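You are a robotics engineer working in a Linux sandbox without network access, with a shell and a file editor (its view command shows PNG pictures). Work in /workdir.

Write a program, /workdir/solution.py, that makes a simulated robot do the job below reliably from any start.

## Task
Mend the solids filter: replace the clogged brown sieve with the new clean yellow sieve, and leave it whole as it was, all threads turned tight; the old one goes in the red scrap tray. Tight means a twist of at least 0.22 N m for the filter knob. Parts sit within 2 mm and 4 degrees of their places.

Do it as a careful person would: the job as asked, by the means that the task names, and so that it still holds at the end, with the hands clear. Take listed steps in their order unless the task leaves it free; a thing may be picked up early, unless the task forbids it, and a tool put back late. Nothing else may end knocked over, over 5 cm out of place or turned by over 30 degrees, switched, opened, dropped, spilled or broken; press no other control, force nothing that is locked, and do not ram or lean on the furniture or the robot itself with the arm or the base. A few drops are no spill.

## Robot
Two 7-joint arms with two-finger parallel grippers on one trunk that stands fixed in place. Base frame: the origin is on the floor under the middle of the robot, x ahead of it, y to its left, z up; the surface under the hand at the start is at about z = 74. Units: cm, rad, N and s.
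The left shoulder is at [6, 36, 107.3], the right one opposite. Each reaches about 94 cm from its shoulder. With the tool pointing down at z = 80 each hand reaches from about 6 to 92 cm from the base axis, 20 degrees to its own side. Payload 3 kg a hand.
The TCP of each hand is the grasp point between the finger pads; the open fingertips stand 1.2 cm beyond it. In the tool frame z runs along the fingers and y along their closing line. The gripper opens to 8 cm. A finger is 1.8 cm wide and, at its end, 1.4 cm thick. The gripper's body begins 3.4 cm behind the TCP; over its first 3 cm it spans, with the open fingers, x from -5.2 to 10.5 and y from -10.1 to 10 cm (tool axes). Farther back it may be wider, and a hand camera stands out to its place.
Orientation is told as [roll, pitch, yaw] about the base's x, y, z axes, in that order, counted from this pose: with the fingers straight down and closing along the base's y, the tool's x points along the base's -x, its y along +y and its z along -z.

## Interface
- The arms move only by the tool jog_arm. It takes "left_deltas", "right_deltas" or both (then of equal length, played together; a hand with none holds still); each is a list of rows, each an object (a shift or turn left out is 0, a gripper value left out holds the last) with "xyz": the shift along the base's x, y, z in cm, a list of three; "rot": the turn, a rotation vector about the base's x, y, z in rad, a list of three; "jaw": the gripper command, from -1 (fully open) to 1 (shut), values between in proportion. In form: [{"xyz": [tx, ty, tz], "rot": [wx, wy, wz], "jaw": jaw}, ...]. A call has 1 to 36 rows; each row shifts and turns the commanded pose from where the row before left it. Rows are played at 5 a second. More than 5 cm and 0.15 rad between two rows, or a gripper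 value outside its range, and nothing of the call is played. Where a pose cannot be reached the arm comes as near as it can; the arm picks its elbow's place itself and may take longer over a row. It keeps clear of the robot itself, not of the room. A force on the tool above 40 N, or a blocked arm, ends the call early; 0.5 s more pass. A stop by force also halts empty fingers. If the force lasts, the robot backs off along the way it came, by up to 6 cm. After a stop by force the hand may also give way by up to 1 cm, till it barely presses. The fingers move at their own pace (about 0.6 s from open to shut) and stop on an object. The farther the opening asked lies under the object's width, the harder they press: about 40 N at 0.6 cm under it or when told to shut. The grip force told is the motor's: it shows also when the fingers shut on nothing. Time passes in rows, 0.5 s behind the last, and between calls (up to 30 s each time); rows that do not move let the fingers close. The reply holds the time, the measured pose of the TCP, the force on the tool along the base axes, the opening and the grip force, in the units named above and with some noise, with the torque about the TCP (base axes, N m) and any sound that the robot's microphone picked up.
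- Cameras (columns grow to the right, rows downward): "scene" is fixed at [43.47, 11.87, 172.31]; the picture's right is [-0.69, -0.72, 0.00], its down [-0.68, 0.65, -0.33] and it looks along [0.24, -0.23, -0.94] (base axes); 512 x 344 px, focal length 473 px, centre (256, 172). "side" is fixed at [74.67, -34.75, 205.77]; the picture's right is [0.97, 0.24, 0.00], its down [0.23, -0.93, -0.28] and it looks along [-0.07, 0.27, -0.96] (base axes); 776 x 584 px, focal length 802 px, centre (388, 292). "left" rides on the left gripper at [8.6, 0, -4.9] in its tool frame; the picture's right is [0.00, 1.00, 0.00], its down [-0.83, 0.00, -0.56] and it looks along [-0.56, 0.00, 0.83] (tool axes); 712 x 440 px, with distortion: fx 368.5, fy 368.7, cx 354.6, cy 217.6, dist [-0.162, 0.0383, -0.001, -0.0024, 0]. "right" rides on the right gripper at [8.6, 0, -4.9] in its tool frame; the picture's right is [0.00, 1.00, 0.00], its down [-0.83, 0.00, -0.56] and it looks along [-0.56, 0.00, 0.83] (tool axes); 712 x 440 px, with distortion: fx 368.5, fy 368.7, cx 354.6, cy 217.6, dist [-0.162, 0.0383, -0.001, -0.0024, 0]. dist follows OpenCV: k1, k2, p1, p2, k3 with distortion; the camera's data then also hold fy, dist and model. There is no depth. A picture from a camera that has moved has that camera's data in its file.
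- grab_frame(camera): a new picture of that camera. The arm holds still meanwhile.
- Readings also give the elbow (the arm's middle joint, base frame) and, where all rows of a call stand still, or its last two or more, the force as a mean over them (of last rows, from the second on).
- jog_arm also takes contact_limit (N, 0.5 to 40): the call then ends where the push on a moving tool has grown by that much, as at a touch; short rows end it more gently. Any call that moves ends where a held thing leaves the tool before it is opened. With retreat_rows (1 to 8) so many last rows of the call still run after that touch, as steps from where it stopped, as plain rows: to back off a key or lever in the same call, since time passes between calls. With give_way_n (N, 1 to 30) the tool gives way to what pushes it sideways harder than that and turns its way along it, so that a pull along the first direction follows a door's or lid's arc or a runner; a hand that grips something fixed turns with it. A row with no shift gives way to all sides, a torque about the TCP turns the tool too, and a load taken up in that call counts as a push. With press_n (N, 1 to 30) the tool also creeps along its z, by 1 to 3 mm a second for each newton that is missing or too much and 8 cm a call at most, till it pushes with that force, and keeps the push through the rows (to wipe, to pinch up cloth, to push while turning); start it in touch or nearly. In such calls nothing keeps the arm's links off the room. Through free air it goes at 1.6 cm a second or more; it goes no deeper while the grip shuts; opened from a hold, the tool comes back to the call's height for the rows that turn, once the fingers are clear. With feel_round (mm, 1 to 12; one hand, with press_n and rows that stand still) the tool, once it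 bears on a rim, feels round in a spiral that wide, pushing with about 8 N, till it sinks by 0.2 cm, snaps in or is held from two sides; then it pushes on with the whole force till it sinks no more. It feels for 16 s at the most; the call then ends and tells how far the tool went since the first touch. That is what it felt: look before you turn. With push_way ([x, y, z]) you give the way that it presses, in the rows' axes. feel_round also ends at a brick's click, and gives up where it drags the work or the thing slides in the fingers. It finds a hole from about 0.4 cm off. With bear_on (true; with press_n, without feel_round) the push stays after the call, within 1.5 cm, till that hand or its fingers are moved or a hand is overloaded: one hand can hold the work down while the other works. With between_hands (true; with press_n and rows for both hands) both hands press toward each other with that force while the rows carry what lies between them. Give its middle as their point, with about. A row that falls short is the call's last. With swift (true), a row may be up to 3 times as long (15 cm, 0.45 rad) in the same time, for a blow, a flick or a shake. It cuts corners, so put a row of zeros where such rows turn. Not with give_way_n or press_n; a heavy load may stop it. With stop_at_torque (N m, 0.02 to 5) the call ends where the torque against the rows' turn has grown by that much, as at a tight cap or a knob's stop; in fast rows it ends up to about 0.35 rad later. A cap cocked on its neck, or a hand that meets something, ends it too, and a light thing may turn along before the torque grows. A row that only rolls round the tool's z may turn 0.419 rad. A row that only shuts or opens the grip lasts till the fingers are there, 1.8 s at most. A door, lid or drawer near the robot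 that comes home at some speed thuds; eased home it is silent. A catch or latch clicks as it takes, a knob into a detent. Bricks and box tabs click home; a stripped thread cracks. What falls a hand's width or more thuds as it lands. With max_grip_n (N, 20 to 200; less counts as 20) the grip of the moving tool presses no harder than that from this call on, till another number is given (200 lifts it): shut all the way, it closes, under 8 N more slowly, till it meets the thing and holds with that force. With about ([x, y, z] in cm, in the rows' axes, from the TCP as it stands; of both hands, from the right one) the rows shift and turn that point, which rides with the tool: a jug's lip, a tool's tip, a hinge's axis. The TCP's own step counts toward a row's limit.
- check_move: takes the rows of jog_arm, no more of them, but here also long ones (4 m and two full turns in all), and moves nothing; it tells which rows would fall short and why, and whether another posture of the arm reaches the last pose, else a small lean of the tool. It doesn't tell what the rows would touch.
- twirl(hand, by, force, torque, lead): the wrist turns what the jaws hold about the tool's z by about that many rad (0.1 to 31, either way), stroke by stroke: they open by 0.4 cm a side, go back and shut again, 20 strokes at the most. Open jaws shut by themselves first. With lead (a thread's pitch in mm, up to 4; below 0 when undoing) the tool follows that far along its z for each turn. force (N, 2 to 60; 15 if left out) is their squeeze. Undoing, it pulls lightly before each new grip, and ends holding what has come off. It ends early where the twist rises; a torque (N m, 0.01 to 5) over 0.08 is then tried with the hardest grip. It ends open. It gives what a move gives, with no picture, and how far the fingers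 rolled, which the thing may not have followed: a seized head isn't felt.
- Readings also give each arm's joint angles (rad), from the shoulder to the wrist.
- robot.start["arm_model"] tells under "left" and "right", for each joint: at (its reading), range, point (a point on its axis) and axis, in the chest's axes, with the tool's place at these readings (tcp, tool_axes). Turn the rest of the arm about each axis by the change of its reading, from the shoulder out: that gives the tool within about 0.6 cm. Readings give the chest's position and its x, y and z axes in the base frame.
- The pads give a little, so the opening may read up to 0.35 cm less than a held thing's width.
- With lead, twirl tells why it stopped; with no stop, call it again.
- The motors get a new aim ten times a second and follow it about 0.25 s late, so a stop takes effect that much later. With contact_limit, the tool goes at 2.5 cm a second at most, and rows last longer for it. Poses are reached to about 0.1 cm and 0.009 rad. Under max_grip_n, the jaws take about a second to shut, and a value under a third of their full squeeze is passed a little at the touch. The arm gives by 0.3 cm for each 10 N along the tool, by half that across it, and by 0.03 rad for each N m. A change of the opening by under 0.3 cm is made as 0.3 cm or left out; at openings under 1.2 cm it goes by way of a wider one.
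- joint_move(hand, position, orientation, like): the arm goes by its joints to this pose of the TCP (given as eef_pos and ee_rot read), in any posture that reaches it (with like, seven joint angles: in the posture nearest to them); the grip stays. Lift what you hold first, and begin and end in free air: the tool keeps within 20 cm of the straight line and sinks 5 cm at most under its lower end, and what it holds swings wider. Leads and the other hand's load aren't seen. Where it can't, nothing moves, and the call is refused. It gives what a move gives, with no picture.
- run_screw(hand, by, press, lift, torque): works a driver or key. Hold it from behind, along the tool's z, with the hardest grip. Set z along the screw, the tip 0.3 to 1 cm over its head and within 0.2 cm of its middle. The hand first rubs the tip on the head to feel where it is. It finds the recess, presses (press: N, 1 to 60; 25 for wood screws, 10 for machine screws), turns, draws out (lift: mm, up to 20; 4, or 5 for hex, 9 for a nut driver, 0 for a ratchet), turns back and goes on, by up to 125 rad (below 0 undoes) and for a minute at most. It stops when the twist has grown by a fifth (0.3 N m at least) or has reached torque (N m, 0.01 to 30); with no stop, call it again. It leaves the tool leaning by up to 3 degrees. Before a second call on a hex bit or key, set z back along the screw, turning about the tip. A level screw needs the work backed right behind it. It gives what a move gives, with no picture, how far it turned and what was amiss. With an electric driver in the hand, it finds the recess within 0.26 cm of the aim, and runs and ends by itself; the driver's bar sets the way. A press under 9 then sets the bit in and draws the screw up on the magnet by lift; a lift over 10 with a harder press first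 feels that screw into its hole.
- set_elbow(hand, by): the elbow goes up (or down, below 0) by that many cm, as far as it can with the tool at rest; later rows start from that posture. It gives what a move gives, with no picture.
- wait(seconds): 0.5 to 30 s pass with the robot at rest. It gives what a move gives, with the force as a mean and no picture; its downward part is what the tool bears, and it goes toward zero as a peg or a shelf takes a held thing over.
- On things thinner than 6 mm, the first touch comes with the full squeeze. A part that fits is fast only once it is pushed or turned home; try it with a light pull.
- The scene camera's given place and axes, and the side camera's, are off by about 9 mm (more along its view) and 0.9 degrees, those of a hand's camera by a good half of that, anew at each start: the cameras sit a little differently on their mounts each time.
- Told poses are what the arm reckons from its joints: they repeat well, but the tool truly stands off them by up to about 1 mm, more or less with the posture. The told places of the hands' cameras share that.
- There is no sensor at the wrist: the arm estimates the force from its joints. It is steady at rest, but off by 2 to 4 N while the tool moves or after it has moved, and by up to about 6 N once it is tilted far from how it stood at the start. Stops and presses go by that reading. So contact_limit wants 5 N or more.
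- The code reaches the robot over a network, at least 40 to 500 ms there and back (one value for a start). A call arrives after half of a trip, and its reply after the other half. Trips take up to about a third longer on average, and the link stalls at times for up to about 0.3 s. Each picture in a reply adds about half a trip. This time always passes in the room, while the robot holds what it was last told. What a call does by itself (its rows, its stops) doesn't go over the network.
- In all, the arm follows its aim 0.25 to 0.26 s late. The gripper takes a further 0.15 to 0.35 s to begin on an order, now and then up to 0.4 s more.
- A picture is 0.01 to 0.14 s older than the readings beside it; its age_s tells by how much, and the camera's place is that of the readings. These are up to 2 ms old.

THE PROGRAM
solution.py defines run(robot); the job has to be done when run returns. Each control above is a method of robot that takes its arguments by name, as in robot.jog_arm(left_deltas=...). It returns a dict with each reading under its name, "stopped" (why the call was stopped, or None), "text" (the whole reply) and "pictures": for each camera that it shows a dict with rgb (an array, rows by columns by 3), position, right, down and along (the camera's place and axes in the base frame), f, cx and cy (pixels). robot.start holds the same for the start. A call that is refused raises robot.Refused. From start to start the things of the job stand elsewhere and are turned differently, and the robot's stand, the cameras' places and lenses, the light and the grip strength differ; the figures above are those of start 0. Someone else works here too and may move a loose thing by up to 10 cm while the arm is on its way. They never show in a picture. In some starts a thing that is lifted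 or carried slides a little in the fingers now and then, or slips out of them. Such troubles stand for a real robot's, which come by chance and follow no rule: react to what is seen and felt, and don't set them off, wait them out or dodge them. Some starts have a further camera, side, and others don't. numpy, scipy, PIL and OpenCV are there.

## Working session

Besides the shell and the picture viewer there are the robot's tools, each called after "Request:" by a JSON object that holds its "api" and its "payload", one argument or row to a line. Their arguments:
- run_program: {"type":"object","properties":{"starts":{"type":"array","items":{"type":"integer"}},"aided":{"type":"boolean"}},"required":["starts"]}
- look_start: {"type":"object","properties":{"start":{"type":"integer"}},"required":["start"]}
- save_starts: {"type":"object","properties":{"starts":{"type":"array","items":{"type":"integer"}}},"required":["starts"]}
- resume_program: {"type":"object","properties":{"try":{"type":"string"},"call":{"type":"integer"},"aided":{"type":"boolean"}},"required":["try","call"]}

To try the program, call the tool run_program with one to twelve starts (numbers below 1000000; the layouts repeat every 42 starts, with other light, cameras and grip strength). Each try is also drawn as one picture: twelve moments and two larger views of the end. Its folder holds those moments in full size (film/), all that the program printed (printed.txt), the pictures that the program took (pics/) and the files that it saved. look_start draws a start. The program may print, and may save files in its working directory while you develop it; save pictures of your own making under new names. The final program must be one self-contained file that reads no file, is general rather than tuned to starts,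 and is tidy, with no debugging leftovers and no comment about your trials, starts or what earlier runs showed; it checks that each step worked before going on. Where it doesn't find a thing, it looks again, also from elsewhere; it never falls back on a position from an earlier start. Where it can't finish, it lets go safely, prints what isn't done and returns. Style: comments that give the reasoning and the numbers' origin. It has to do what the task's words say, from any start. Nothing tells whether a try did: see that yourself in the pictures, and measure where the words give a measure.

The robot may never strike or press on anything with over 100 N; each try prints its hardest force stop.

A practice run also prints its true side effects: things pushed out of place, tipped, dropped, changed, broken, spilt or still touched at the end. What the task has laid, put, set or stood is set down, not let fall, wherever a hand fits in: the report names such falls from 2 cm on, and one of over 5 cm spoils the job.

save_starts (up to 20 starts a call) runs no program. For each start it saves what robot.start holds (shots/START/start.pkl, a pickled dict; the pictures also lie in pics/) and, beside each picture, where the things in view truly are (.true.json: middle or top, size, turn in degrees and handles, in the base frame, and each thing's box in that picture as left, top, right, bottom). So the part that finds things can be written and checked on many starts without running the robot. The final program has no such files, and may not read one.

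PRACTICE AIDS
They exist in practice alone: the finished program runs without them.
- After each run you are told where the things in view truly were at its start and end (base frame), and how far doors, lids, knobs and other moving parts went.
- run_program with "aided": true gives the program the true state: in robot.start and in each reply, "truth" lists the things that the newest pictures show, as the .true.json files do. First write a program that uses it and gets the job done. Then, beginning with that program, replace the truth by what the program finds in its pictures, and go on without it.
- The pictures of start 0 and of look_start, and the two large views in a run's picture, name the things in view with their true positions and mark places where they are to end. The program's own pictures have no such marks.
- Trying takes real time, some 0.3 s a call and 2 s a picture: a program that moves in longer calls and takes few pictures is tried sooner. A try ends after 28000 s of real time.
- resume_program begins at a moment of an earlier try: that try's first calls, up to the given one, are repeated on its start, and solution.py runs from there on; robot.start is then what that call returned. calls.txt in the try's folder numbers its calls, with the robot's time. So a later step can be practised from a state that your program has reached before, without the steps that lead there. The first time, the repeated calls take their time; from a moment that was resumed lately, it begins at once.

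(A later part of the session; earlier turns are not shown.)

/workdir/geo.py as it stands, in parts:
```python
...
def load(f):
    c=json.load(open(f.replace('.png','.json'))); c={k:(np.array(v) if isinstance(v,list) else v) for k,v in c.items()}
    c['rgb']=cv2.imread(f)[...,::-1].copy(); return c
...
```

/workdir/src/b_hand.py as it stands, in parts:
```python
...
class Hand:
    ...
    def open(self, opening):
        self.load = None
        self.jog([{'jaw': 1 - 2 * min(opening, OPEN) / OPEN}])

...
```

Request:
{"api": "run_program", "payload": {
  "starts": [305,310,311,312,313,314,315,316,317,318],
  "aided": true
}}

```text
start 305: the program ran to its end; ended at 978 s after 507 calls; force stops 0; side effects: filter old sieve was dropped, not set down; picture: runs/028_start305/film.png
truly, at the start (base frame, cm): clean yellow sieve middle [55.7, 6.9, 77.4], turned 103.0 degrees; blue baffle middle [68.1, -6.5, 83.1], turned -90.0 degrees; clear filter lid middle [68.1, -6.5, 84.5], turned -90.0 degrees; filter knob middle [68.1, -6.5, 87.0], turned -90.0 degrees; clogged brown sieve middle [68.1, -6.5, 79.8], turned -90.0 degrees; filter scrap top [65.6, -30.0, 75.4], turned -90.0 degrees; red scrap tray middle [65.6, -30.0, 76.5], turned -90.0 degrees; solids filter bowl middle [68.1, -6.5, 81.2], turned -90.0 degrees; work board middle [71.1, -6.5, 74.8], turned -90.0 degrees
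truly, at the end (base frame, cm): clean yellow sieve middle [68.1, -6.5, 79.8], turned 86.0 degrees; blue baffle middle [68.1, -6.5, 83.1], turned 0.0 degrees; clear filter lid middle [68.1, -6.5, 84.5], turned -91.0 degrees; filter knob middle [68.1, -6.5, 87.0], turned -48.0 degrees; clogged brown sieve middle [65.7, -30.0, 77.8], turned -125.0 degrees; filter scrap top [65.6, -30.0, 75.4], turned -90.0 degrees
#217 Setback: PRACTICE DROP of the brown sieve.
#324 Setback: PRACTICE DROP of the baffle.
#507 The filter is mended.
#507 real s 1340 sim s 978.0

start 310: the program ran to its end; ended at 987 s after 503 calls; force stops 0; side effects: none; picture: runs/028_start310/film.png
truly, at the start (base frame, cm): clean yellow sieve middle [62.1, 11.6, 77.4], turned 36.0 degrees; blue baffle middle [68.1, -6.5, 83.1], turned -90.0 degrees; clear filter lid middle [68.1, -6.5, 84.5], turned -90.0 degrees; filter knob middle [68.1, -6.5, 87.0], turned -90.0 degrees; clogged brown sieve middle [68.1, -6.5, 79.8], turned -90.0 degrees; filter scrap top [65.6, -30.0, 75.4], turned -90.0 degrees; solids filter bowl middle [68.1, -6.5, 81.2], turned -90.0 degrees; red scrap tray middle [65.6, -30.0, 76.5], turned -90.0 degrees; work board middle [71.1, -6.5, 74.8], turned -90.0 degrees; leaflet middle [98.1, -6.5, 87.3], turned -90.0 degrees
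truly, at the end (base frame, cm): clean yellow sieve middle [68.1, -6.6, 79.8], turned 20.0 degrees; blue baffle middle [68.1, -6.6, 83.1], turned -91.0 degrees; clear filter lid middle [68.1, -6.5, 84.5], turned -92.0 degrees; filter knob middle [68.1, -6.5, 87.0], turned 140.0 degrees; clogged brown sieve middle [65.7, -30.1, 77.8], turned -124.0 degrees; filter scrap top [65.6, -30.0, 75.4], turned -90.0 degrees
#133 Setback: the knob has slipped out of the fingers.
#336 Setback: PRACTICE DROP of the lid.
#503 The filter is mended.
#503 real s 1401 sim s 987.0

start 311: the program ran to its end; ended at 878 s after 519 calls; force stops 0; side effects: none; picture: runs/028_start311/film.png
truly, at the start (base frame, cm): clean yellow sieve middle [67.4, 20.2, 77.4], turned 141.0 degrees; blue baffle middle [68.1, -11.5, 83.1], turned -90.0 degrees; clear filter lid middle [68.1, -11.5, 84.5], turned -90.0 degrees; filter knob middle [68.1, -11.5, 87.0], turned -90.0 degrees; clogged brown sieve middle [68.1, -11.5, 79.8], turned -90.0 degrees; filter scrap top [65.6, -35.0, 75.4], turned -90.0 degrees; red scrap tray middle [65.6, -35.0, 76.5], turned -90.0 degrees; solids filter bowl middle [68.1, -11.5, 81.2], turned -90.0 degrees; work board middle [71.1, -11.5, 74.8], turned -90.0 degrees
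truly, at the end (base frame, cm): clean yellow sieve middle [67.4, 20.2, 77.4], turned 141.0 degrees; blue baffle middle [46.2, 12.5, 74.9], turned 58.0 degrees; clear filter lid middle [46.2, 0.5, 75.6], turned -89.0 degrees; filter knob middle [45.3, -11.3, 74.8], turned -74.0 degrees; clogged brown sieve middle [68.1, -11.5, 79.8], turned -90.0 degrees; filter scrap top [65.6, -35.0, 75.4], turned -90.0 degrees
#138 Setback: PRACTICE DROP of the knob.
#207 Setback: PRACTICE DROP of the baffle.
#265 Setback: the right hand does not reach [46.1 18.4 94.3].
#279 Setback: the right hand does not reach [46.1 18.5 94.3].
#293 Setback: the right hand does not reach [46.1 18.4 94.3].
#307 Setback: the right hand does not reach [46.1 18.4 94.3].
#321 Setback: the right hand does not reach [46.1 18.5 94.3].
#335 Setback: the right hand does not reach [46.1 18.4 94.3].
#349 Setback: the right hand does not reach [46.1 18.4 94.3].
#363 Setback: the right hand does not reach [46.1 18.4 94.3].
#377 Setback: the right hand does not reach [46.1 18.4 94.3].
#391 Setback: the right hand does not reach [46.1 18.5 94.3].
#405 Setback: the right hand does not reach [46.1 18.4 94.3].
#419 Setback: the right hand does not reach [46.1 18.4 94.3].
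#433 Setback: the right hand does not reach [46.1 18.5 94.3].
#447 Setback: the right hand does not reach [46.1 18.5 94.3].
#461 Setback: the right hand does not reach [46.1 18.5 94.3].
#475 Setback: the right hand does not reach [46.1 18.5 94.3].
#489 Setback: the right hand does not reach [46.1 18.4 94.3].
#503 Setback: the right hand does not reach [46.1 18.5 94.3].
#517 Setback: the right hand does not reach [46.1 18.4 94.3].
#519 Not done: the brown sieve is not in the tray; the yellow sieve is not fitted; the baffle is not fitted; the li
#519 real s 1343 sim s 877.8

start 312: the program ran to its end; ended at 3214 s after 1358 calls; force stops 0; side effects: filter sieve on the floor; filter old sieve was dropped, not set down; picture: runs/028_start312/film.png
truly, at the start (base frame, cm): clean yellow sieve middle [84.1, 24.4, 77.4], turned -73.0 degrees; blue baffle middle [78.1, -1.5, 83.1], turned -90.0 degrees; clear filter lid middle [78.1, -1.5, 84.5], turned -90.0 degrees; filter knob middle [78.1, -1.5, 87.0], turned -90.0 degrees; clogged brown sieve middle [78.1, -1.5, 79.8], turned -90.0 degrees; filter scrap top [75.6, -25.0, 75.4], turned -90.0 degrees; red scrap tray middle [75.6, -25.0, 76.5], turned -90.0 degrees; solids filter bowl middle [78.1, -1.5, 81.2], turned -90.0 degrees
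truly, at the end (base frame, cm): clean yellow sieve middle [73.8, 31.9, 3.9], turned 174.0 degrees; blue baffle middle [56.1, -13.4, 74.9], turned -90.0 degrees; clear filter lid middle [56.2, 10.6, 75.6], turned -90.0 degrees; filter knob middle [56.2, -1.5, 74.8], turned 158.0 degrees; clogged brown sieve middle [75.6, -25.2, 77.8], turned 169.0 degrees; filter scrap top [75.6, -25.2, 75.4], turned -90.0 degrees
#180 Setback: PRACTICE DROP of the brown sieve.
#321 Setback: PRACTICE DROP of the yellow sieve.
#639 Setback: the yellow sieve was not found.
#971 Setback: the yellow sieve was not found.
#1356 Setback: the yellow sieve was not found.
#1358 Not done: the yellow sieve is not fitted; the baffle is not fitted; the lid is not fitted; the knob is not fit
#1358 real s 4092 sim s 3214.4

start 313: the program ran to its end; ended at 994 s after 435 calls; force stops 0; side effects: none; picture: runs/028_start313/film.png
truly, at the start (base frame, cm): clean yellow sieve middle [77.3, 30.7, 77.4], turned -38.0 degrees; blue baffle middle [78.1, -1.5, 83.1], turned -90.0 degrees; clear filter lid middle [78.1, -1.5, 84.5], turned -90.0 degrees; filter knob middle [78.1, -1.5, 87.0], turned -90.0 degrees; clogged brown sieve middle [78.1, -1.5, 79.8], turned -90.0 degrees; filter scrap top [75.6, -25.0, 75.4], turned -90.0 degrees; red scrap tray middle [75.6, -25.0, 76.5], turned -90.0 degrees; solids filter bowl middle [78.1, -1.5, 81.2], turned -90.0 degrees; work board middle [81.1, -1.5, 74.8], turned -90.0 degrees
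truly, at the end (base frame, cm): clean yellow sieve middle [78.1, -1.6, 79.8], turned -63.0 degrees; blue baffle middle [78.1, -1.5, 83.1], turned 0.0 degrees; clear filter lid middle [78.1, -1.6, 84.5], turned -92.0 degrees; filter knob middle [78.1, -1.5, 87.0], turned -179.0 degrees; clogged brown sieve middle [75.6, -25.1, 77.8], turned -106.0 degrees; filter scrap top [75.6, -25.0, 75.4], turned -90.0 degrees
#83 Setback: PRACTICE DROP of the knob.
#155 Setback: PRACTICE DROP of the baffle.
#435 The filter is mended.
#435 real s 1296 sim s 993.5

start 314: the program ran to its end; ended at 7851 s after 3320 calls; force stops 14, the hardest at 256 N; side effects: filter old sieve was dropped, not set down; picture: runs/028_start314/film.png
truly, at the start (base frame, cm): clean yellow sieve middle [51.2, 23.7, 77.4], turned -153.0 degrees; blue baffle middle [63.1, 3.5, 83.1], turned -90.0 degrees; clear filter lid middle [63.1, 3.5, 84.5], turned -90.0 degrees; filter knob middle [63.1, 3.5, 87.0], turned -90.0 degrees; clogged brown sieve middle [63.1, 3.5, 79.8], turned -90.0 degrees; filter scrap top [60.6, -20.0, 75.4], turned -90.0 degrees; red scrap tray middle [60.6, -20.0, 76.5], turned -90.0 degrees; solids filter bowl middle [63.1, 3.5, 81.2], turned -90.0 degrees; work board middle [66.1, 3.5, 74.8], turned -90.0 degrees
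truly, at the end (base frame, cm): clean yellow sieve middle [51.2, 23.7, 77.4], turned -153.0 degrees; blue baffle middle [41.0, -20.4, 74.9], turned -90.0 degrees; clear filter lid middle [43.0, 3.2, 75.6], turned -90.0 degrees; filter knob middle [41.1, -8.5, 74.8], turned 179.0 degrees; clogged brown sieve middle [67.8, 54.7, 76.4], turned 42.0 degrees; filter scrap top [60.6, -20.0, 75.4], turned -90.0 degrees
#159 Setback: PRACTICE DROP of the lid.
#236 Setback: PRACTICE DROP of the brown sieve.
#349 Setback: the left hand was stopped on its way: stopped in row 10 (right hand): the force on the tool passed it
#499 Setback: the left hand does not reach [ 34.  -17.4 101.9].
#610 Setback: the left hand was stopped on its way: stopped in row 10 (right hand): the force on the tool passed it
#755 Setback: the left hand was stopped on its way: stopped in row 10 (right hand): the force on the tool passed it
#902 Setback: the left hand was stopped on its way: stopped in row 1 (left hand): the force on the tool passed its 
#1157 Setback: the right hand was stopped on its way: stopped (right hand): the force on the tool passed its limit a
#1304 Setback: the left hand was stopped on its way: stopped in row 10 (right hand): the force on the tool passed it
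#1432 Setback: the left hand was stopped on its way: stopped in row 1 (right hand): the force on the tool passed its
#1601 Setback: the left hand does not reach [ 39.3 -26.3  94.3].
#1834 Setback: the left hand was stopped on its way: stopped (left hand): the force on the tool passed its limit at 
#1961 Setback: the left hand was stopped on its way: stopped in row 25 (right hand): the force on the tool passed it
#2107 Setback: the left hand was stopped on its way: stopped in row 1 (right hand): the force on the tool passed its
#2262 Setback: the left hand does not reach [ 39.3 -26.3  94.3].
#2484 Setback: the left hand was stopped on its way: stopped (left hand): the force on the tool passed its limit at 
#2629 Setback: the left hand was stopped on its way: stopped in row 10 (right hand): the force on the tool passed it
#2761 Setback: the left hand was stopped on its way: stopped in row 1 (right hand): the force on the tool passed its
#2931 Setback: the left hand does not reach [ 39.3 -26.3  94.3].
#3079 Setback: the left hand does not reach [ 39.3 -26.3  94.3].
#3318 Setback: the left hand was stopped on its way: stopped (left hand): the force on the tool passed its limit at 
#3320 Not done: the brown sieve is not in the tray; the yellow sieve is not fitted; the baffle is not fitted; the li
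#3320 real s 9709 sim s 7850.5

start 315: the program ran to its end; ended at 304 s after 199 calls; force stops 0; side effects: none; picture: runs/028_start315/film.png
truly, at the start (base frame, cm): clean yellow sieve middle [68.1, 12.8, 77.4], turned -112.0 degrees; blue baffle middle [68.1, -11.5, 83.1], turned -90.0 degrees; clear filter lid middle [68.1, -11.5, 84.5], turned -90.0 degrees; filter knob middle [68.1, -11.5, 87.0], turned -90.0 degrees; clogged brown sieve middle [68.1, -11.5, 79.8], turned -90.0 degrees; filter scrap top [65.6, -35.0, 75.4], turned -90.0 degrees; red scrap tray middle [65.6, -35.0, 76.5], turned -90.0 degrees
truly, at the end (base frame, cm): clean yellow sieve middle [68.1, 12.8, 77.4], turned -112.0 degrees; blue baffle middle [45.3, -17.0, 74.9], turned -90.0 degrees; clear filter lid middle [46.2, 12.5, 75.6], turned -89.0 degrees; filter knob middle [48.8, -1.1, 74.8], turned -45.0 degrees; clogged brown sieve middle [68.1, -11.5, 79.8], turned -89.0 degrees; filter scrap top [65.6, -35.0, 75.4], turned -90.0 degrees; solids filter bowl middle [68.1, -11.5, 81.2], turned -89.0 degrees; red scrap tray middle [65.6, -35.0, 76.5], turned -90.0 degrees; work board middle [71.1, -11.5, 74.8], turned -90.0 degrees
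#131 Setback: the knob has slipped out of the fingers.
#192 Setback: there is no free place for the baffle.
#193 Setback: there is no free place for the baffle.
#193 Setback: there is no free place for the baffle.
#193 Setback: there is no free place for the baffle.
#193 Setback: there is no free place for the baffle.
#193 Setback: there is no free place for the baffle.
#193 Setback: there is no free place for the baffle.
#193 Setback: there is no free place for the baffle.
#193 Setback: there is no free place for the baffle.
#193 Setback: there is no free place for the baffle.
#193 Setback: there is no free place for the baffle.
#193 Setback: there is no free place for the baffle.
#193 Setback: there is no free place for the baffle.
#193 Setback: there is no free place for the baffle.
#193 Setback: there is no free place for the baffle.
#193 Setback: there is no free place for the baffle.
#193 Setback: there is no free place for the baffle.
#193 Setback: there is no free place for the baffle.
#193 Setback: there is no free place for the baffle.
#193 Setback: there is no free place for the baffle.
#193 While leaving: there is no free place for the baffle.
#199 While leaving: PRACTICE DROP of the baffle.
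#199 Not done: the brown sieve is not in the tray; the yellow sieve is not fitted; the baffle is not fitted; the li
#199 real s 395 sim s 303.4

start 316: the program ran to its end; ended at 1171 s after 657 calls; force stops 0; side effects: none; picture: runs/028_start316/film.png
truly, at the start (base frame, cm): clean yellow sieve middle [74.7, 12.3, 77.4], turned -175.0 degrees; blue baffle middle [73.1, -11.5, 83.1], turned -90.0 degrees; clear filter lid middle [73.1, -11.5, 84.5], turned -90.0 degrees; filter knob middle [73.1, -11.5, 87.0], turned -90.0 degrees; clogged brown sieve middle [73.1, -11.5, 79.8], turned -90.0 degrees; filter scrap top [70.6, -35.0, 75.4], turned -90.0 degrees; red scrap tray middle [70.6, -35.0, 76.5], turned -90.0 degrees; solids filter bowl middle [73.1, -11.5, 81.2], turned -90.0 degrees; work board middle [76.1, -11.5, 74.8], turned -90.0 degrees
truly, at the end (base frame, cm): clean yellow sieve middle [73.1, -11.4, 79.8], turned -110.0 degrees; blue baffle middle [51.1, 12.6, 74.9], turned -117.0 degrees; clear filter lid middle [51.1, 0.5, 75.6], turned -90.0 degrees; filter knob middle [51.2, -11.8, 74.8], turned 50.0 degrees; clogged brown sieve middle [70.7, -35.1, 77.8], turned -109.0 degrees; filter scrap top [70.6, -35.0, 75.4], turned -90.0 degrees
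#244 Setback: PRACTICE DROP of the yellow sieve.
#383 Setback: PRACTICE DROP of the baffle.
#439 Setback: the right hand does not reach [43.6 14.3 94.3].
#451 Setback: the right hand does not reach [43.6 14.3 94.3].
#463 Setback: the right hand does not reach [43.6 14.3 94.3].
#475 Setback: the right hand does not reach [43.6 14.3 94.3].
#487 Setback: the right hand does not reach [43.6 14.3 94.3].
#499 Setback: the right hand does not reach [43.6 14.2 94.3].
#511 Setback: the right hand does not reach [43.6 14.3 94.3].
#523 Setback: the right hand does not reach [43.6 14.3 94.3].
#535 Setback: the right hand does not reach [43.6 14.3 94.3].
#547 Setback: the right hand does not reach [43.6 14.3 94.3].
#559 Setback: the right hand does not reach [43.6 14.3 94.3].
#571 Setback: the right hand does not reach [43.6 14.3 94.3].
#583 Setback: the right hand does not reach [43.6 14.3 94.3].
#595 Setback: the right hand does not reach [43.7 14.3 94.3].
#607 Setback: the right hand does not reach [43.6 14.3 94.3].
#619 Setback: the right hand does not reach [43.6 14.2 94.3].
#631 Setback: the right hand does not reach [43.7 14.3 94.3].
#643 Setback: the right hand does not reach [43.6 14.3 94.3].
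#655 Setback: the right hand does not reach [43.6 14.3 94.3].
#657 Not done: the baffle is not fitted; the lid is not fitted; the knob is not fitted; the knob is not tight.
#657 real s 1655 sim s 1170.5

start 317: the program ran to its end; ended at 891 s after 493 calls; force stops 0; side effects: none; picture: runs/028_start317/film.png
truly, at the start (base frame, cm): clean yellow sieve middle [70.5, 36.4, 77.4], turned -147.0 degrees; blue baffle middle [73.1, 3.5, 83.1], turned -90.0 degrees; clear filter lid middle [73.1, 3.5, 84.5], turned -90.0 degrees; filter knob middle [73.1, 3.5, 87.0], turned -90.0 degrees; clogged brown sieve middle [73.1, 3.5, 79.8], turned -90.0 degrees; filter scrap top [70.6, -20.0, 75.4], turned -90.0 degrees; red scrap tray middle [70.6, -20.0, 76.5], turned -90.0 degrees; solids filter bowl middle [73.1, 3.5, 81.2], turned -90.0 degrees
truly, at the end (base frame, cm): clean yellow sieve middle [73.0, 3.5, 79.8], turned -172.0 degrees; blue baffle middle [73.1, 3.5, 83.1], turned 180.0 degrees; clear filter lid middle [73.1, 3.5, 84.5], turned -89.0 degrees; filter knob middle [73.1, 3.5, 87.0], turned -179.0 degrees; clogged brown sieve middle [70.7, -20.0, 77.8], turned -107.0 degrees; filter scrap top [70.6, -20.0, 75.4], turned -90.0 degrees
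#152 Setback: PRACTICE DROP of the lid.
#298 Setback: PRACTICE DROP of the baffle.
#493 The filter is mended.
#493 real s 1281 sim s 890.9

start 318: the program ran to its end; ended at 1151 s after 554 calls; force stops 0; side effects: none; picture: runs/028_start318/film.png
truly, at the start (base frame, cm): clean yellow sieve middle [73.4, 27.2, 77.4], turned 32.0 degrees; blue baffle middle [78.1, -1.5, 83.1], turned -90.0 degrees; clear filter lid middle [78.1, -1.5, 84.5], turned -90.0 degrees; filter knob middle [78.1, -1.5, 87.0], turned -90.0 degrees; clogged brown sieve middle [78.1, -1.5, 79.8], turned -90.0 degrees; filter scrap top [75.6, -25.0, 75.4], turned -90.0 degrees; red scrap tray middle [75.6, -25.0, 76.5], turned -90.0 degrees
truly, at the end (base frame, cm): clean yellow sieve middle [78.1, -1.6, 79.8], turned -12.0 degrees; blue baffle middle [78.2, -1.5, 83.1], turned -91.0 degrees; clear filter lid middle [78.2, -1.5, 84.5], turned -69.0 degrees; filter knob middle [78.1, -1.5, 87.0], turned -178.0 degrees; clogged brown sieve middle [75.6, -25.0, 77.8], turned -106.0 degrees; filter scrap top [75.6, -25.0, 75.4], turned -90.0 degrees
#120 Setback: PRACTICE DROP of the lid.
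#226 Setback: PRACTICE DROP of the yellow sieve.
#377 Setback: the yellow sieve has slipped out of the fingers.
#554 The filter is mended.
#554 real s 1783 sim s 1150.6
```

```bash
cd /workdir; L=runs/028_start314/log.txt; grep -n "force on the tool" $L | grep '!!' | cut -c1-330 | head -16; echo; awk '/ #33[0-9] /{f=1} f' $L | grep -v "search_fallen" | cut -c1-200 | head -24
```

```text
216: 701.1 #349    !! jog_arm ['stopped in row 10 (right hand): the force on the tool passed its limit at 40 N (the readings are from after the stop); the commanded pose is now the measured one']
326:1419.3 #610    !! jog_arm ['stopped in row 10 (right hand): the force on the tool passed its limit at 40 N (the readings are from after the stop) (hand on the other arm); the commanded pose is now the measured one']
385:1777.9 #755    !! jog_arm ['stopped in row 10 (right hand): the force on the tool passed its limit at 40 N (the readings are from after the stop); the commanded pose is now the measured one']
445:2135.0 #902    !! jog_arm ['stopped in row 1 (left hand): the force on the tool passed its limit at 49 N (the readings are from after the stop) (hand on the other arm); the commanded pose is now the measured one']
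555:2807.1 #1157     !! joint_move ['stopped (right hand): the force on the tool passed its limit at 163 N (the readings are from after the stop); the commanded pose is now the measured one']
616:3156.2 #1304   !! jog_arm ['stopped in row 10 (right hand): the force on the tool passed its limit at 42 N (the readings are from after the stop) (hand on the other arm); the commanded pose is now the measured one']
671:3484.8 #1432   !! jog_arm ['stopped in row 1 (right hand): the force on the tool passed its limit at 43 N (the readings are from after the stop) (hand on the other arm); the commanded pose is now the measured one']
841:4423.6 #1834     !! joint_move ['stopped (left hand): the force on the tool passed its limit at 256 N (the readings are from after the stop); the commanded pose is now the measured one']
896:4759.4 #1961   !! jog_arm ['stopped in row 25 (right hand): the force on the tool passed its limit at 42 N (the readings are from after the stop); the commanded pose is now the measured one']
955:5101.0 #2107   !! jog_arm ['stopped in row 1 (right hand): the force on the tool passed its limit at 42 N (the readings are from after the stop) (hand on the other arm); the commanded pose is now the measured one']
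1120:5975.3 #2484     !! joint_move ['stopped (left hand): the force on the tool passed its limit at 97 N (the readings are from after the stop); the commanded pose is now the measured one']
1179:6323.6 #2629   !! jog_arm ['stopped in row 10 (right hand): the force on the tool passed its limit at 42 N (the readings are from after the stop) (hand on the other arm); the commanded pose is now the measured one']
1234:6646.9 #2761   !! jog_arm ['stopped in row 1 (right hand): the force on the tool passed its limit at 43 N (the readings are from after the stop) (hand on the other arm); the commanded pose is now the measured one']
1471:7846.4 #3318     !! joint_move ['stopped (left hand): the force on the tool passed its limit at 242 N (the readings are from after the stop); the commanded pose is now the measured one']

 638.5 #333     swing_to <[56.51  9.68 94.32] y0.000 t3.142> -> True | at [56.56, 9.71, 94.32] [-0.004, -0.001, 0.0] F[-1.8, -0.7, 0.0] T[-0.13, -0.37, 0.08] w8.02
 642.6 #338     swing_to <[56.51 -2.32 94.32] y0.000 t3.142> -> True | at [56.55, -2.32, 94.32] [-0.001, 0.002, -0.002] F[-1.9, 1.1, 0.2] T[-0.22, -0.24, 0.11] w8.02
 644.6 #341    inspect brown sieve [56.51  3.68 79.93] 0.40 -> None 
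 671.9 #343    swing_to <[ 54.2   14.7  101.89] y-2.072 t2.562> -> True | at [54.2, 14.77, 101.89] [-0.004, 0.578, -2.072] F[-1.1, -0.6, 0.3] T[-0.01, -0.35, -0.1] w8.02
 674.0 #348     !! refused joint_move it found no way there; nothing moved [34.0186547276189, -17.43445384228525, 101.89065139048535]
 674.0 #348    swing_to <[ 34.02 -17.43 101.89] y-3.045 t2.562> -> False | at [54.24, 14.68, 101.87] [0.003, 0.585, -2.075] F[-0.1, -0.3, -0.3] T[-0.15, -0.29, -0.05] w8.02
 701.1 #349    !! jog_arm ['stopped in row 10 (right hand): the force on the tool passed its limit at 40 N (the readings are from after the stop); the commanded pose is now the measured one']
 701.1 #349  Setback: the left hand was stopped on its way: stopped in row 10 (right hand): the force on the tool passed its limit at 40 N (the readings are from after the stop); the commanded pose is
 701.1 #349  > back_off
 701.1 #349  > find_again
 701.1 #349   > locate_fallen brown sieve
 703.9 #351    swing_to <[32.69  4.98 94.32] y-2.500 t2.562> -> True | at [32.65, 4.96, 94.31] [-0.002, 0.581, -2.504] F[-0.1, -0.1, -1.0] T[-0.04, -0.35, 0.01] w8.02
 762.2 #360    swing_to <[ 35.7   -2.1  101.89] y-2.548 t2.562> -> True | at [35.67, -2.04, 101.87] [0.002, 0.578, -2.546] F[-1.5, -0.5, 0.9] T[0.02, -0.39, -0.12] w8.02
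 792.1 #365    swing_to <[ 20.64  -0.08 101.89] y-2.775 t2.562> -> True | at [20.65, -0.09, 101.93] [0.0, 0.579, -2.77] F[-2.2, -0.3, 0.5] T[-0.17, -0.35, -0.07] w8.02
 822.0 #370    swing_to <[ 38.46  15.15 101.89] y-2.158 t2.562> -> True | at [38.5, 15.13, 101.88] [-0.004, 0.581, -2.163] F[-2.3, 0.0, -1.7] T[-0.13, -0.5, -0.22] w8.02
 839.7 #375     swing_to <[48.25 17.47 94.32] y-2.094 t2.562> -> True | at [48.19, 17.51, 94.34] [0.0, 0.578, -2.094] F[-1.6, -0.9, 0.4] T[-0.02, -0.48, -0.22] w8.02
 846.1 #381     swing_to <[52.08 30.12 94.32] y0.000 t3.142> -> True | at [52.08, 30.1, 94.3] [0.0, 0.0, 0.003] F[-1.5, -0.1, -0.5] T[-0.14, -0.2, 0.09] w8.02
 852.3 #387     swing_to <[52.08 18.12 94.32] y0.000 t3.142> -> True | at [52.07, 18.24, 94.37] [0.002, 0.0, 0.0] F[-1.7, 1.3, 0.1] T[-0.24, -0.3, -0.04] w8.02
 855.1 #390    inspect brown sieve [52.08 24.12 75.95] 0.40 -> None 
 880.4 #393     swing_to <[45.37 16.71 94.32] y-2.128 t2.562> -> True | at [45.43, 16.72, 94.36] [0.002, 0.578, -2.129] F[-0.2, -0.2, -1.0] T[-0.05, -0.19, -0.07] w8.02
 886.2 #399     swing_to <[49.43 29.22 94.32] y0.000 t3.142> -> True | at [49.4, 29.21, 94.35] [0.0, -0.002, 0.002] F[-1.7, 0.1, 0.8] T[-0.14, -0.23, 0.03] w8.02
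 891.7 #405     swing_to <[49.43 17.22 94.32] y0.000 t3.142> -> True | at [49.41, 17.29, 94.3] [0.0, -0.002, 0.0] F[-3.0, 0.4, 0.4] T[-0.2, -0.37, -0.03] w8.02
 894.5 #408    inspect brown sieve [49.43 23.22 79.62] 0.40 -> None 
 906.8 #411    swing_to <[ 32.94  13.89 101.89] y-1.280 t2.562> -> True | at [32.94, 13.93, 101.9] [0.0, 0.581, -1.279] F[-0.8, 0.2, -0.6] T[-0.2, -0.31, -0.18] w8.02
```

```bash
cd /workdir && L=runs/028_start311/log.txt; awk '/PRACTICE DROP of the baffle/{f=1} f' $L | grep -v "search_fallen" | cut -c1-230 | head -34 | tail -22; echo; L=runs/028_start315/log.txt;  awk '/has slipped/{f=1} f' $L | grep "park\|is_bare\|stand_down\|unreach\|Setback" | cut -c1-200 | head -16
```

```text
 373.9 #232    feel [-0. -0. -6.] 0.50 8 -> False | at [51.11, -9.76, 79.82] [-0.064, -0.224, -2.52] F[1.5, 0.9, -0.6] T[0.01, 0.01, 0.15] w3.88
 374.8 #233     line_up <[51.13 -9.84 79.77] y-3.130 t2.910> 0.07 -> None | at [51.15, -9.88, 79.71] [-0.073, -0.222, -2.518] F[1.7, 1.4, -1.7] T[-0.05, 0.06, 0.17] w3.88
 377.5 #234     feel [-0.64 -0.21 -2.87] 0.30 7 -> False | at [50.54, -10.07, 76.79] [-0.073, -0.222, -2.518] F[0.3, 0.6, 0.5] T[-0.03, -0.15, 0.23] w3.88
 379.0 #235     shut -> None | at [50.54, -10.08, 76.79] [-0.073, -0.222, -2.52] F[1.8, -0.3, 1.1] T[0.16, 0.01, 0.2] w2.28
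 379.0 #235    close_on baffle <[ 50.04 -10.19  74.9 ] y0.876 t0.232> <[ 50.47 -10.05  76.85] y-3.130 t2.910> [[0,0,2.00],2.30,0] -> None 
 381.7 #236    feel [0. 0. 3.] 0.30 12 -> False | at [50.53, -10.07, 79.86] [-0.073, -0.222, -2.52] F[1.4, 0.0, -1.6] T[0.02, 0.12, 0.04] w2.28
 381.7 #236  > park
 391.4 #242       TRUE blue baffle [46.2, 12.4, 93.9] 57.0 1
 391.4 #242       TRUE filter knob [45.3, -11.3, 74.8] -74.0 0
 391.4 #242   see_past_load -> view242 grasp [-0.068 -0.009  1.966] part <[46.25 12.44 93.01] y-2.885 t0.004> up [0.003 0.003] s[0.54, 0.54, 0.49]
 391.4 #242   is_bare view242 [46.13 12.46 73.96] 5.10 -> True 
 394.6 #245       TRUE blue baffle [46.1, 12.5, 76.9] 58.0 0
 394.6 #245   see_past_load -> view245 grasp [-0.051 -0.006  1.959] part <[46.12 12.52 75.99] y-2.880 t0.006> up [-0.003 -0.005] s[0.58, 0.59, 0.56]
 397.5 #247    feel [-0.   -0.   -1.59] 0.40 7 -> False | at [46.08, 12.45, 76.37] [0.002, -0.004, -0.002] F[2.6, 0.7, 1.0] T[0.04, 0.23, 0.13] w2.24
 399.7 #248    feel [-0.   -0.   -0.85] 0.12 5 -> True | at [46.09, 12.44, 75.95] [0.002, -0.004, -0.002] F[1.9, 1.6, 0.2] T[-0.09, 0.08, 0.14] w2.24
 402.1 #250   stand_down [46.13 12.46 73.96] [[-1.  0.  0.] [ 0.  1.  0.] [ 0.  0. -1.]] -> True 
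 402.1 #250  > find_again
 402.1 #250   > locate_fallen baffle
 407.5 #253    swing_to <[37.71 13.83 94.26] y2.981 t2.562> -> True | at [37.72, 13.81, 94.27] [0.002, 0.581, 2.981] F[2.2, -0.1, 3.5] T[0.17, 0.33, 0.02] w3.77
 410.1 #256       TRUE blue baffle [46.2, 12.5, 74.9] 58.0 0
 427.6 #263      !! refused joint_move it found no way there; nothing moved [46.11147788574579, 18.434148527154598, 94.25880386463581]
 427.6 #263     swing_to <[46.11 18.43 94.26] y0.000 t3.142> -> False | at [38.48, 13.66, 94.28] [-0.002, 0.579, 2.983] F[1.5, 0.6, 4.0] T[0.05, 0.35, -0.11] w7.99

 192.9 #131  Setback: the knob has slipped out of the fingers.
 258.6 #166  > park
 263.0 #171   is_bare view171 [46.15 12.43 73.94] 6.20 -> True 
 273.2 #179   stand_down [46.15 12.43 73.94] [[-1.  0.  0.] [ 0.  1.  0.] [ 0.  0. -1.]] -> True 
 292.9 #192  > park
 292.9 #192  Setback: there is no free place for the baffle.
 295.2 #193  > park
 295.2 #193  Setback: there is no free place for the baffle.
 295.2 #193  > park
 295.2 #193  Setback: there is no free place for the baffle.
 295.2 #193  > park
 295.2 #193  Setback: there is no free place for the baffle.
 295.2 #193  > park
 295.2 #193  Setback: there is no free place for the baffle.
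 295.2 #193  > park
 295.2 #193  Setback: there is no free place for the baffle.
```

```bash
cd /workdir && L=runs/028_start314/log.txt; for n in 555 841 1120 1471; do sed -n "$((n-3)),$((n+1))p" $L | cut -c1-190; echo; done; grep -n "^ *1157\|^1157\|^1834\|^2484\|^3318" runs/028_start314/calls.txt | cut -c1-300; ls runs/028_start314 | head; ls runs/028_start314/film
```

```text
2782.4 #1143   search_fallen [view1143] brown sieve 3300x[ 30.  -34.5  77.4] 0.40 -> <[ 15.77 -37.47  78.4 ] y0.012 t2.002> s0.46 
2795.1 #1145    swing_to <[ 25.59 -38.23  94.32] y-0.100 t2.562> -> True | at [25.59, -38.19, 94.32] [0.0, 0.583, -0.096] F[-1.0, 0.4, -1.8] T[-0.13, 0.0, 0.05] w7.98
2801.0 #1151    swing_to <[ 25.07 -28.59  94.32] y0.384 t2.562> -> True | at [25.07, -28.54, 94.35] [-0.002, 0.583, 0.386] F[-1.3, -0.8, 0.8] T[0.05, -0.35, -0.07] w7.98
2807.1 #1157     !! joint_move ['stopped (right hand): the force on the tool passed its limit at 163 N (the readings are from after the stop); the commanded pose is now the measured one']
2807.1 #1157 Setback: the right hand was stopped on its way: stopped (right hand): the force on the tool passed its limit at 163 N (the readings are from after the stop); the commanded pose 

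4393.0 #1826   search_fallen [view1826] brown sieve 3300x[59.  41.5 77.4] 0.40 -> <[67.78 54.35 76.94] y-1.879 t1.297> s0.35 
4393.0 #1826   search_fallen [view1826] brown sieve 3300x[59.  41.5 80.6] 0.40 -> <[67.66 53.11 79.17] y-3.019 t1.006> s0.44 
4418.4 #1828    swing_to <[63.71 45.36 94.32] y-1.827 t2.562> -> True | at [63.76, 45.38, 94.29] [-0.005, 0.58, -1.829] F[-3.7, -1.3, 2.3] T[-0.16, -0.46, -0.1] w8.02
4423.6 #1834     !! joint_move ['stopped (left hand): the force on the tool passed its limit at 256 N (the readings are from after the stop); the commanded pose is now the measured one']
4423.6 #1834 Setback: the left hand was stopped on its way: stopped (left hand): the force on the tool passed its limit at 256 N (the readings are from after the stop); the commanded pose is

5956.0 #2473   swing_to <[ 57.37  31.6  101.89] y-1.738 t2.562> -> True | at [57.34, 31.62, 101.88] [0.004, 0.583, -1.735] F[-2.9, -0.7, 0.2] T[0.1, -0.4, -0.02] w8.02
5958.1 #2476   search_fallen [view2476] brown sieve 3300x[59.  41.5 77.4] 0.40 -> <[67.5  54.16 75.96] y0.046 t0.462> s0.39 
5969.7 #2478    swing_to <[65.09 45.77 94.32] y-1.827 t2.562> -> True | at [65.06, 45.74, 94.33] [-0.002, 0.578, -1.826] F[-3.2, -1.5, 1.9] T[-0.03, -0.27, -0.05] w8.02
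5975.3 #2484     !! joint_move ['stopped (left hand): the force on the tool passed its limit at 97 N (the readings are from after the stop); the commanded pose is now the measured one']
5975.3 #2484 Setback: the left hand was stopped on its way: stopped (left hand): the force on the tool passed its limit at 97 N (the readings are from after the stop); the commanded pose is 

7826.3 #3307   swing_to <[ 57.37  31.6  101.89] y-1.738 t2.562> -> True | at [57.39, 31.62, 101.95] [0.002, 0.579, -1.735] F[-3.9, -1.3, -0.2] T[0.11, -0.44, -0.09] w8.02
7828.4 #3310   search_fallen [view3310] brown sieve 3300x[59.  41.5 77.4] 0.40 -> <[66.85 54.51 76.63] y-1.281 t1.294> s0.40 
7840.6 #3312    swing_to <[65.39 44.89 94.32] y-1.843 t2.562> -> True | at [65.37, 44.9, 94.36] [0.003, 0.578, -1.843] F[-3.9, -2.8, -0.6] T[0.18, -0.38, -0.12] w8.02
7846.4 #3318     !! joint_move ['stopped (left hand): the force on the tool passed its limit at 242 N (the readings are from after the stop); the commanded pose is now the measured one']
7846.4 #3318 Setback: the left hand was stopped on its way: stopped (left hand): the force on the tool passed its limit at 242 N (the readings are from after the stop); the commanded pose is

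1157:1157 2836.3 s check_move
1834:1834 4479.7 s wait
2484:2484 6073.5 s joint_move
calls.txt
film
film.png
log.txt
pics
printed.txt
solution.py
views.pkl
00_0s.png
01_93s.png
02_245s.png
03_705s.png
04_1157s.png
05_1804s.png
06_2615s.png
07_3232s.png
08_3991s.png
09_5213s.png
10_6423s.png
11_7851s.png
```

View /workdir/runs/028_start314/film/11_7851s.png

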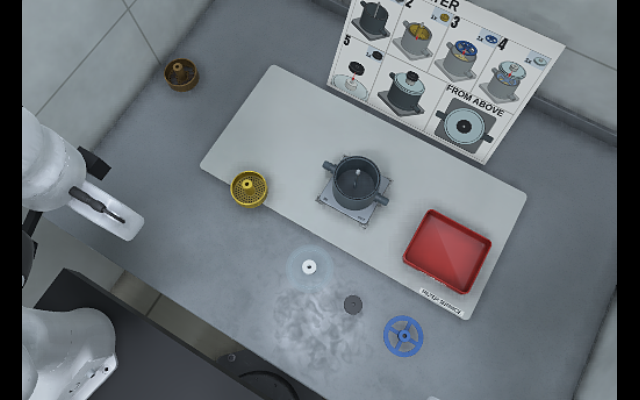

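View /workdir/runs/028_start312/film/03_{}.png

```text
The path /workdir/runs/028_start312/film/03_{}.png does not exist. Please provide a valid path.
```

```bash
cd /workdir && ls runs/028_start312/film; for s in 305 310 311 312 313 316 317 318; do python3 rs.py 28 $s | grep -v "does not reach\|miss " | head -14; done
```

```text
00_0s.png
01_69s.png
02_115s.png
03_236s.png
04_467s.png
05_751s.png
06_960s.png
07_1351s.png
08_1907s.png
09_2502s.png
10_2783s.png
11_3214s.png
== 305
  217 Setback: PRACTICE DROP of the brown sieve.
  238   brown sieve: <[ 65.62 -29.3   75.39] tilt 0 s0.94 true ('[65.6, -29.3, 77.8]', '0')
  324 Setback: PRACTICE DROP of the baffle.
  347   baffle: <[ 49.26 -13.08  75.08] tilt 15 s0.84 true ('[49.3, -13.4, 75.9]', '15')
  347   take_anyhow
  393   baffle: <[46.18  5.59 74.1 ] tilt 0 s0.85 true ('[46.1, 5.5, 74.9]', '0')
== 310
  133 Setback: the knob has slipped out of the fingers.
  155   knob: <[58.14 -7.46 75.03] tilt 2 s0.80 true ('[58.1, -7.5, 75.8]', '0')
  336 Setback: PRACTICE DROP of the lid.
  357   lid: <[49.17 -7.85 74.05] tilt 1 s0.76 true ('[49.1, -7.9, 75.6]', '0')
  393   take_anyhow
  446   knob: <[46.49 -6.28 74.06] tilt 3 s0.81 true ('[46.5, -6.3, 74.8]', '0')
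== 311
  138 Setback: PRACTICE DROP of the knob.
  159   knob: <[ 45.13 -11.61  73.98] tilt 2 s0.85 true ('[45.2, -11.6, 74.8]', '0')
  207 Setback: PRACTICE DROP of the baffle.
  228   baffle: <[ 50.04 -10.19  74.9 ] tilt 13 s0.82 true ('[50.3, -10.1, 75.8]', '13')
  228   take_anyhow
== 312
  180 Setback: PRACTICE DROP of the brown sieve.
  203   brown sieve: <[ 77.1  -29.51  76.85] tilt 21 s0.96 true ('[77.1, -28.6, 79.1]', '22')
  203   take_anyhow
  250   brown sieve: <[ 56.12 -25.42  73.99] tilt 0 s0.98 true ('[56.1, -25.4, 76.4]', '0')
  321 Setback: PRACTICE DROP of the yellow sieve.
  639 Setback: the yellow sieve was not found.
  971 Setback: the yellow sieve was not found.
  1356 Setback: the yellow sieve was not found.
== 313
  83 Setback: PRACTICE DROP of the knob.
  104   knob: <[57.44  5.7  73.93] tilt 1 s0.73 true ('[57.5, 5.7, 74.8]', '0')
  155 Setback: PRACTICE DROP of the baffle.
  176   baffle: <[57.52 -5.1  74.77] tilt 12 s0.83 true ('[57.6, -4.9, 75.7]', '12')
  176   take_anyhow
  235   baffle: <[56.09 22.46 73.97] tilt 0 s0.88 true ('[56.1, 22.4, 74.9]', '0')
== 316
  244 Setback: PRACTICE DROP of the yellow sieve.
  282   yellow sieve: <[42.79  0.13 74.84] tilt 12 s0.97 true ('[42.3, 0.0, 77.2]', '12')
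  282   take_anyhow
  328   yellow sieve: <[ 51.02 -23.45  74.01] tilt 0 s0.99 true ('[51.0, -23.5, 76.4]', '0')
  383 Setback: PRACTICE DROP of the baffle.
  404   baffle: <[53.33 -8.37 75.07] tilt 14 s0.84 true ('[53.5, -8.3, 75.8]', '14')
  404   take_anyhow
== 317
  152 Setback: PRACTICE DROP of the lid.
  175   lid: <[55.87 -6.08 74.16] tilt 3 s0.82 true ('[55.8, -6.1, 75.8]', '3')
  298 Setback: PRACTICE DROP of the baffle.
  319   baffle: <[49.66  5.62 75.35] tilt 19 s0.91 true ('[49.5, 5.8, 76.2]', '19')
  319   take_anyhow
  367   baffle: <[51.11 15.42 74.03] tilt 0 s0.91 true ('[51.1, 15.4, 74.9]', '0')
== 318
  120 Setback: PRACTICE DROP of the lid.
  141   lid: <[57.52 -1.72 74.08] tilt 0 s0.85 true ('[57.5, -1.7, 75.8]', '0')
  226 Setback: PRACTICE DROP of the yellow sieve.
  349   yellow sieve: <[68.48 18.87 79.48] tilt 141 s0.83 true ('[69.1, 17.5, 77.6]', '141')
  349   take_anyhow
  358   hand_over
  377 Setback: the yellow sieve has slipped out of the fingers.
  399   yellow sieve: <[44.54 -1.5  73.93] tilt 0 s0.87 true ('[44.6, -1.5, 76.4]', '0')
```

```bash
cd /workdir && sed -n '/ #349   > take_anyhow/,/ #377 /p' runs/028_start318/log.txt | cut -c1-215 | head -24; grep -h "stopped" runs/028_start305/calls.txt | cut -c1-160 | head -3; grep -n "changed by as much" dev.py | cut -c1-60; ls shots | wc -l; ls shots/1 shots/1/pics
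```

```text
 631.7 #349   > take_anyhow yellow sieve <[68.48 18.87 79.48] y-1.379 t2.463>
 644.9 #351    swing_to <[69.1  18.64 94.37] y-1.379 t2.463> -> True | at [69.11, 18.59, 94.39] [-0.155, -0.66, -0.937] F[-1.6, 0.4, -1.0] T[-0.02, -0.16, -0.03] w7.98
 649.0 #353    feel [-0. -0. -6.] 0.50 8 -> False | at [69.13, 18.71, 82.93] [-0.15, -0.663, -0.941] F[-1.7, 1.4, -0.6] T[-0.08, -0.15, 0.05] w7.98
 649.7 #354     line_up <[69.1  18.64 82.91] y-1.379 t2.463> 0.07 -> None | at [69.12, 18.7, 82.93] [-0.161, -0.668, -0.925] F[-1.7, 1.1, -1.0] T[-0.1, -0.2, 0.02] w7.98
 652.5 #355     feel [ 0.72 -1.77 -2.37] 0.30 7 -> False | at [69.87, 16.79, 80.45] [-0.16, -0.668, -0.927] F[-2.3, 0.7, -0.2] T[-0.07, -0.32, 0.06] w7.98
 654.8 #356     feel [-0.72  0.97 -0.94] 0.20 7 -> False | at [69.12, 17.81, 79.51] [-0.16, -0.668, -0.925] F[-2.4, -0.2, -0.7] T[0.1, -0.29, 0.06] w7.98
 656.2 #357     shut -> None | at [69.13, 17.82, 79.5] [-0.16, -0.668, -0.925] F[-2.2, -0.2, -0.7] T[0.11, -0.3, 0.06] w7.89
 656.2 #357    close_on yellow sieve <[68.48 18.87 79.48] y-1.379 t2.463> <[69.81 16.9  80.58] y-1.379 t2.463> [[-2.55,0,0.60],7.80,3.14] -> None 
 658.8 #358    feel [0. 0. 3.] 0.30 12 -> False | at [69.12, 17.82, 82.52] [-0.161, -0.668, -0.927] F[-2.2, 0.5, -1.2] T[-0.06, -0.09, 0.04] w7.86
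 658.8 #358  > hand_over
 667.5 #362    POSTURE left [0.414, 0.173, 0.003, 2.442, 1.943, 1.354, -1.073] [18.4, 30.51, 137.01] [46.97, -0.75, 100.08]
 667.5 #362   swing_to <[ 46.98  -0.74 100.05] y3.140 t1.572> -> True | at [46.97, -0.75, 100.08] [-1.564, 0.01, 0.013] F[-4.8, -0.1, -1.4] T[-0.1, 0.04, 0.64] w7.86
 668.6 #364       TRUE clean yellow sieve [45.9, -2.4, 100.1] 179.0 91
 668.6 #364   see_past_load -> view364 grasp [ 0.913  0.025 -0.534] part <[ 46.05  -0.23 100.09] y3.068 t1.578> up [-0.066 -0.998] s[0.42, 0.33, 0.6]
 672.2 #365   swing_to <[ 44.97 -16.59  99.97] y-1.367 t1.564> -> True | at [44.95, -16.61, 99.97] [-1.594, 1.305, 3.056] F[0.3, -3.3, -0.3] T[-0.33, 0.15, 0.51] w7.98
 673.8 #366   POSTURE right [0.126, 0.073, 0.103, 2.601, 1.84, 1.44, 0.723] [16.3, -33.91, 138.19] [45.59, -7.62, 99.94]
 676.5 #369    line_up <[ 45.56  -7.61 100.03] y-1.367 t1.564> 0.07 -> None | at [45.5, -7.59, 100.0] [-1.602, 1.3, 3.042] F[0.5, -3.8, 0.8] T[-0.24, 0.05, 0.33] w4.56
 679.1 #370     POSTURE right [0.166, 0.093, 0.143, 2.569, 1.906, 1.396, 0.717] [16.7, -33.01, 137.98] [45.67, -4.56, 100.01]
 679.1 #370    feel [0.2  2.98 0.02] 0.30 7 -> False | at [45.67, -4.56, 100.01] [-1.604, 1.3, 3.042] F[2.5, -3.0, 0.1] T[-0.2, 0.06, 0.37] w4.56
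 680.9 #371    shut -> None | at [45.68, -4.58, 100.0] [-1.607, 1.302, 3.044] F[0.7, -1.8, -0.2] T[0.08, -0.13, 0.41] w2.01
 680.9 #371   close_on yellow sieve <[ 46.05  -0.23 100.09] y3.068 t1.578> <[ 45.76  -4.62 100.05] y-1.367 t1.564> [[0,0,4.40],2.15,0] -> None 
 684.1 #373   POSTURE left [0.274, 0.115, -0.112, 2.536, 1.724, 1.503, -1.075] [17.61, 33.71, 137.79] [46.95, 9.28, 100.03]
 687.3 #374   swing_to <[ 31.    30.6  110.29] y0.000 t3.142> -> True | at [30.99, 30.61, 110.31] [-0.002, 0.002, -0.002] F[-1.7, 0.6, -1.2] T[0.11, -0.17, -0.22] w8.01
 690.7 #375   swing_to <[ 46.     0.   100.07] y0.000 t3.142> -> True | at [45.98, 0.07, 100.02] [-0.001, 0.0, 0.003] F[1.7, -2.4, 0.4] T[0.04, 0.2, 0.04] w2.01
73:                odd = [l for l in r['text'].split('\n') i
46
shots/1:
pics
start.pkl

shots/1/pics:
000_left.json
000_left.png
000_left.true.json
000_right.json
000_right.png
000_right.true.json
000_scene.json
000_scene.png
000_scene.true.json
000_side.json
000_side.png
000_side.true.json
```

```bash
cd /workdir && cat > t30.py <<'E'
import pickle, json, glob, numpy as np, cv2
tiles=[]; seen=set()
for d in sorted(glob.glob('shots/*'),key=lambda d:int(d.split('/')[1])):
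    st=pickle.load(open(d+'/start.pkl','rb'))
    tj=glob.glob(d+'/pics/*scene*.true.json')
    T=json.load(open(tj[0])); T=T if isinstance(T,list) else T.get('things',T)
    f=[t for t in T if 'bowl' in t['name'] or 'knob' in t['name']]
    if not f: continue
    c=f[0].get('centre') or f[0].get('middle')
    if round(c[1]) in seen: continue
    seen.add(round(c[1]))
    p=st['pictures']['scene']; im=np.ascontiguousarray(np.asarray(p['rgb'])[...,::-1]).astype(np.uint8)
    A=np.stack([p[k] for k in('right','down','along')],1)
    def pr(P):
        l=(np.array(P,float)-p['position'])@A; return (int(p['f']*l[0]/l[2]+p['cx']),int(p['f']*l[1]/l[2]+p['cy']))
    for y in(-59,59):
        for x in range(20,120,4): cv2.circle(im,pr((x,y,74)),1,(0,0,255),-1)
    for y in range(-59,60,4): cv2.circle(im,pr((c[0]-41,y,74)),1,(0,255,0),-1)
    cv2.putText(im,f'{d} {c[:2]}',(5,15),0,.5,(0,255,255),1)
    tiles.append(cv2.resize(im,(600,400)))
    if len(tiles)==4: break
cv2.imwrite('v/a.png',np.vstack([np.hstack(tiles[:2]),np.hstack(tiles[2:4])]))
E
python3 t30.py
```

```text
(no output)
```

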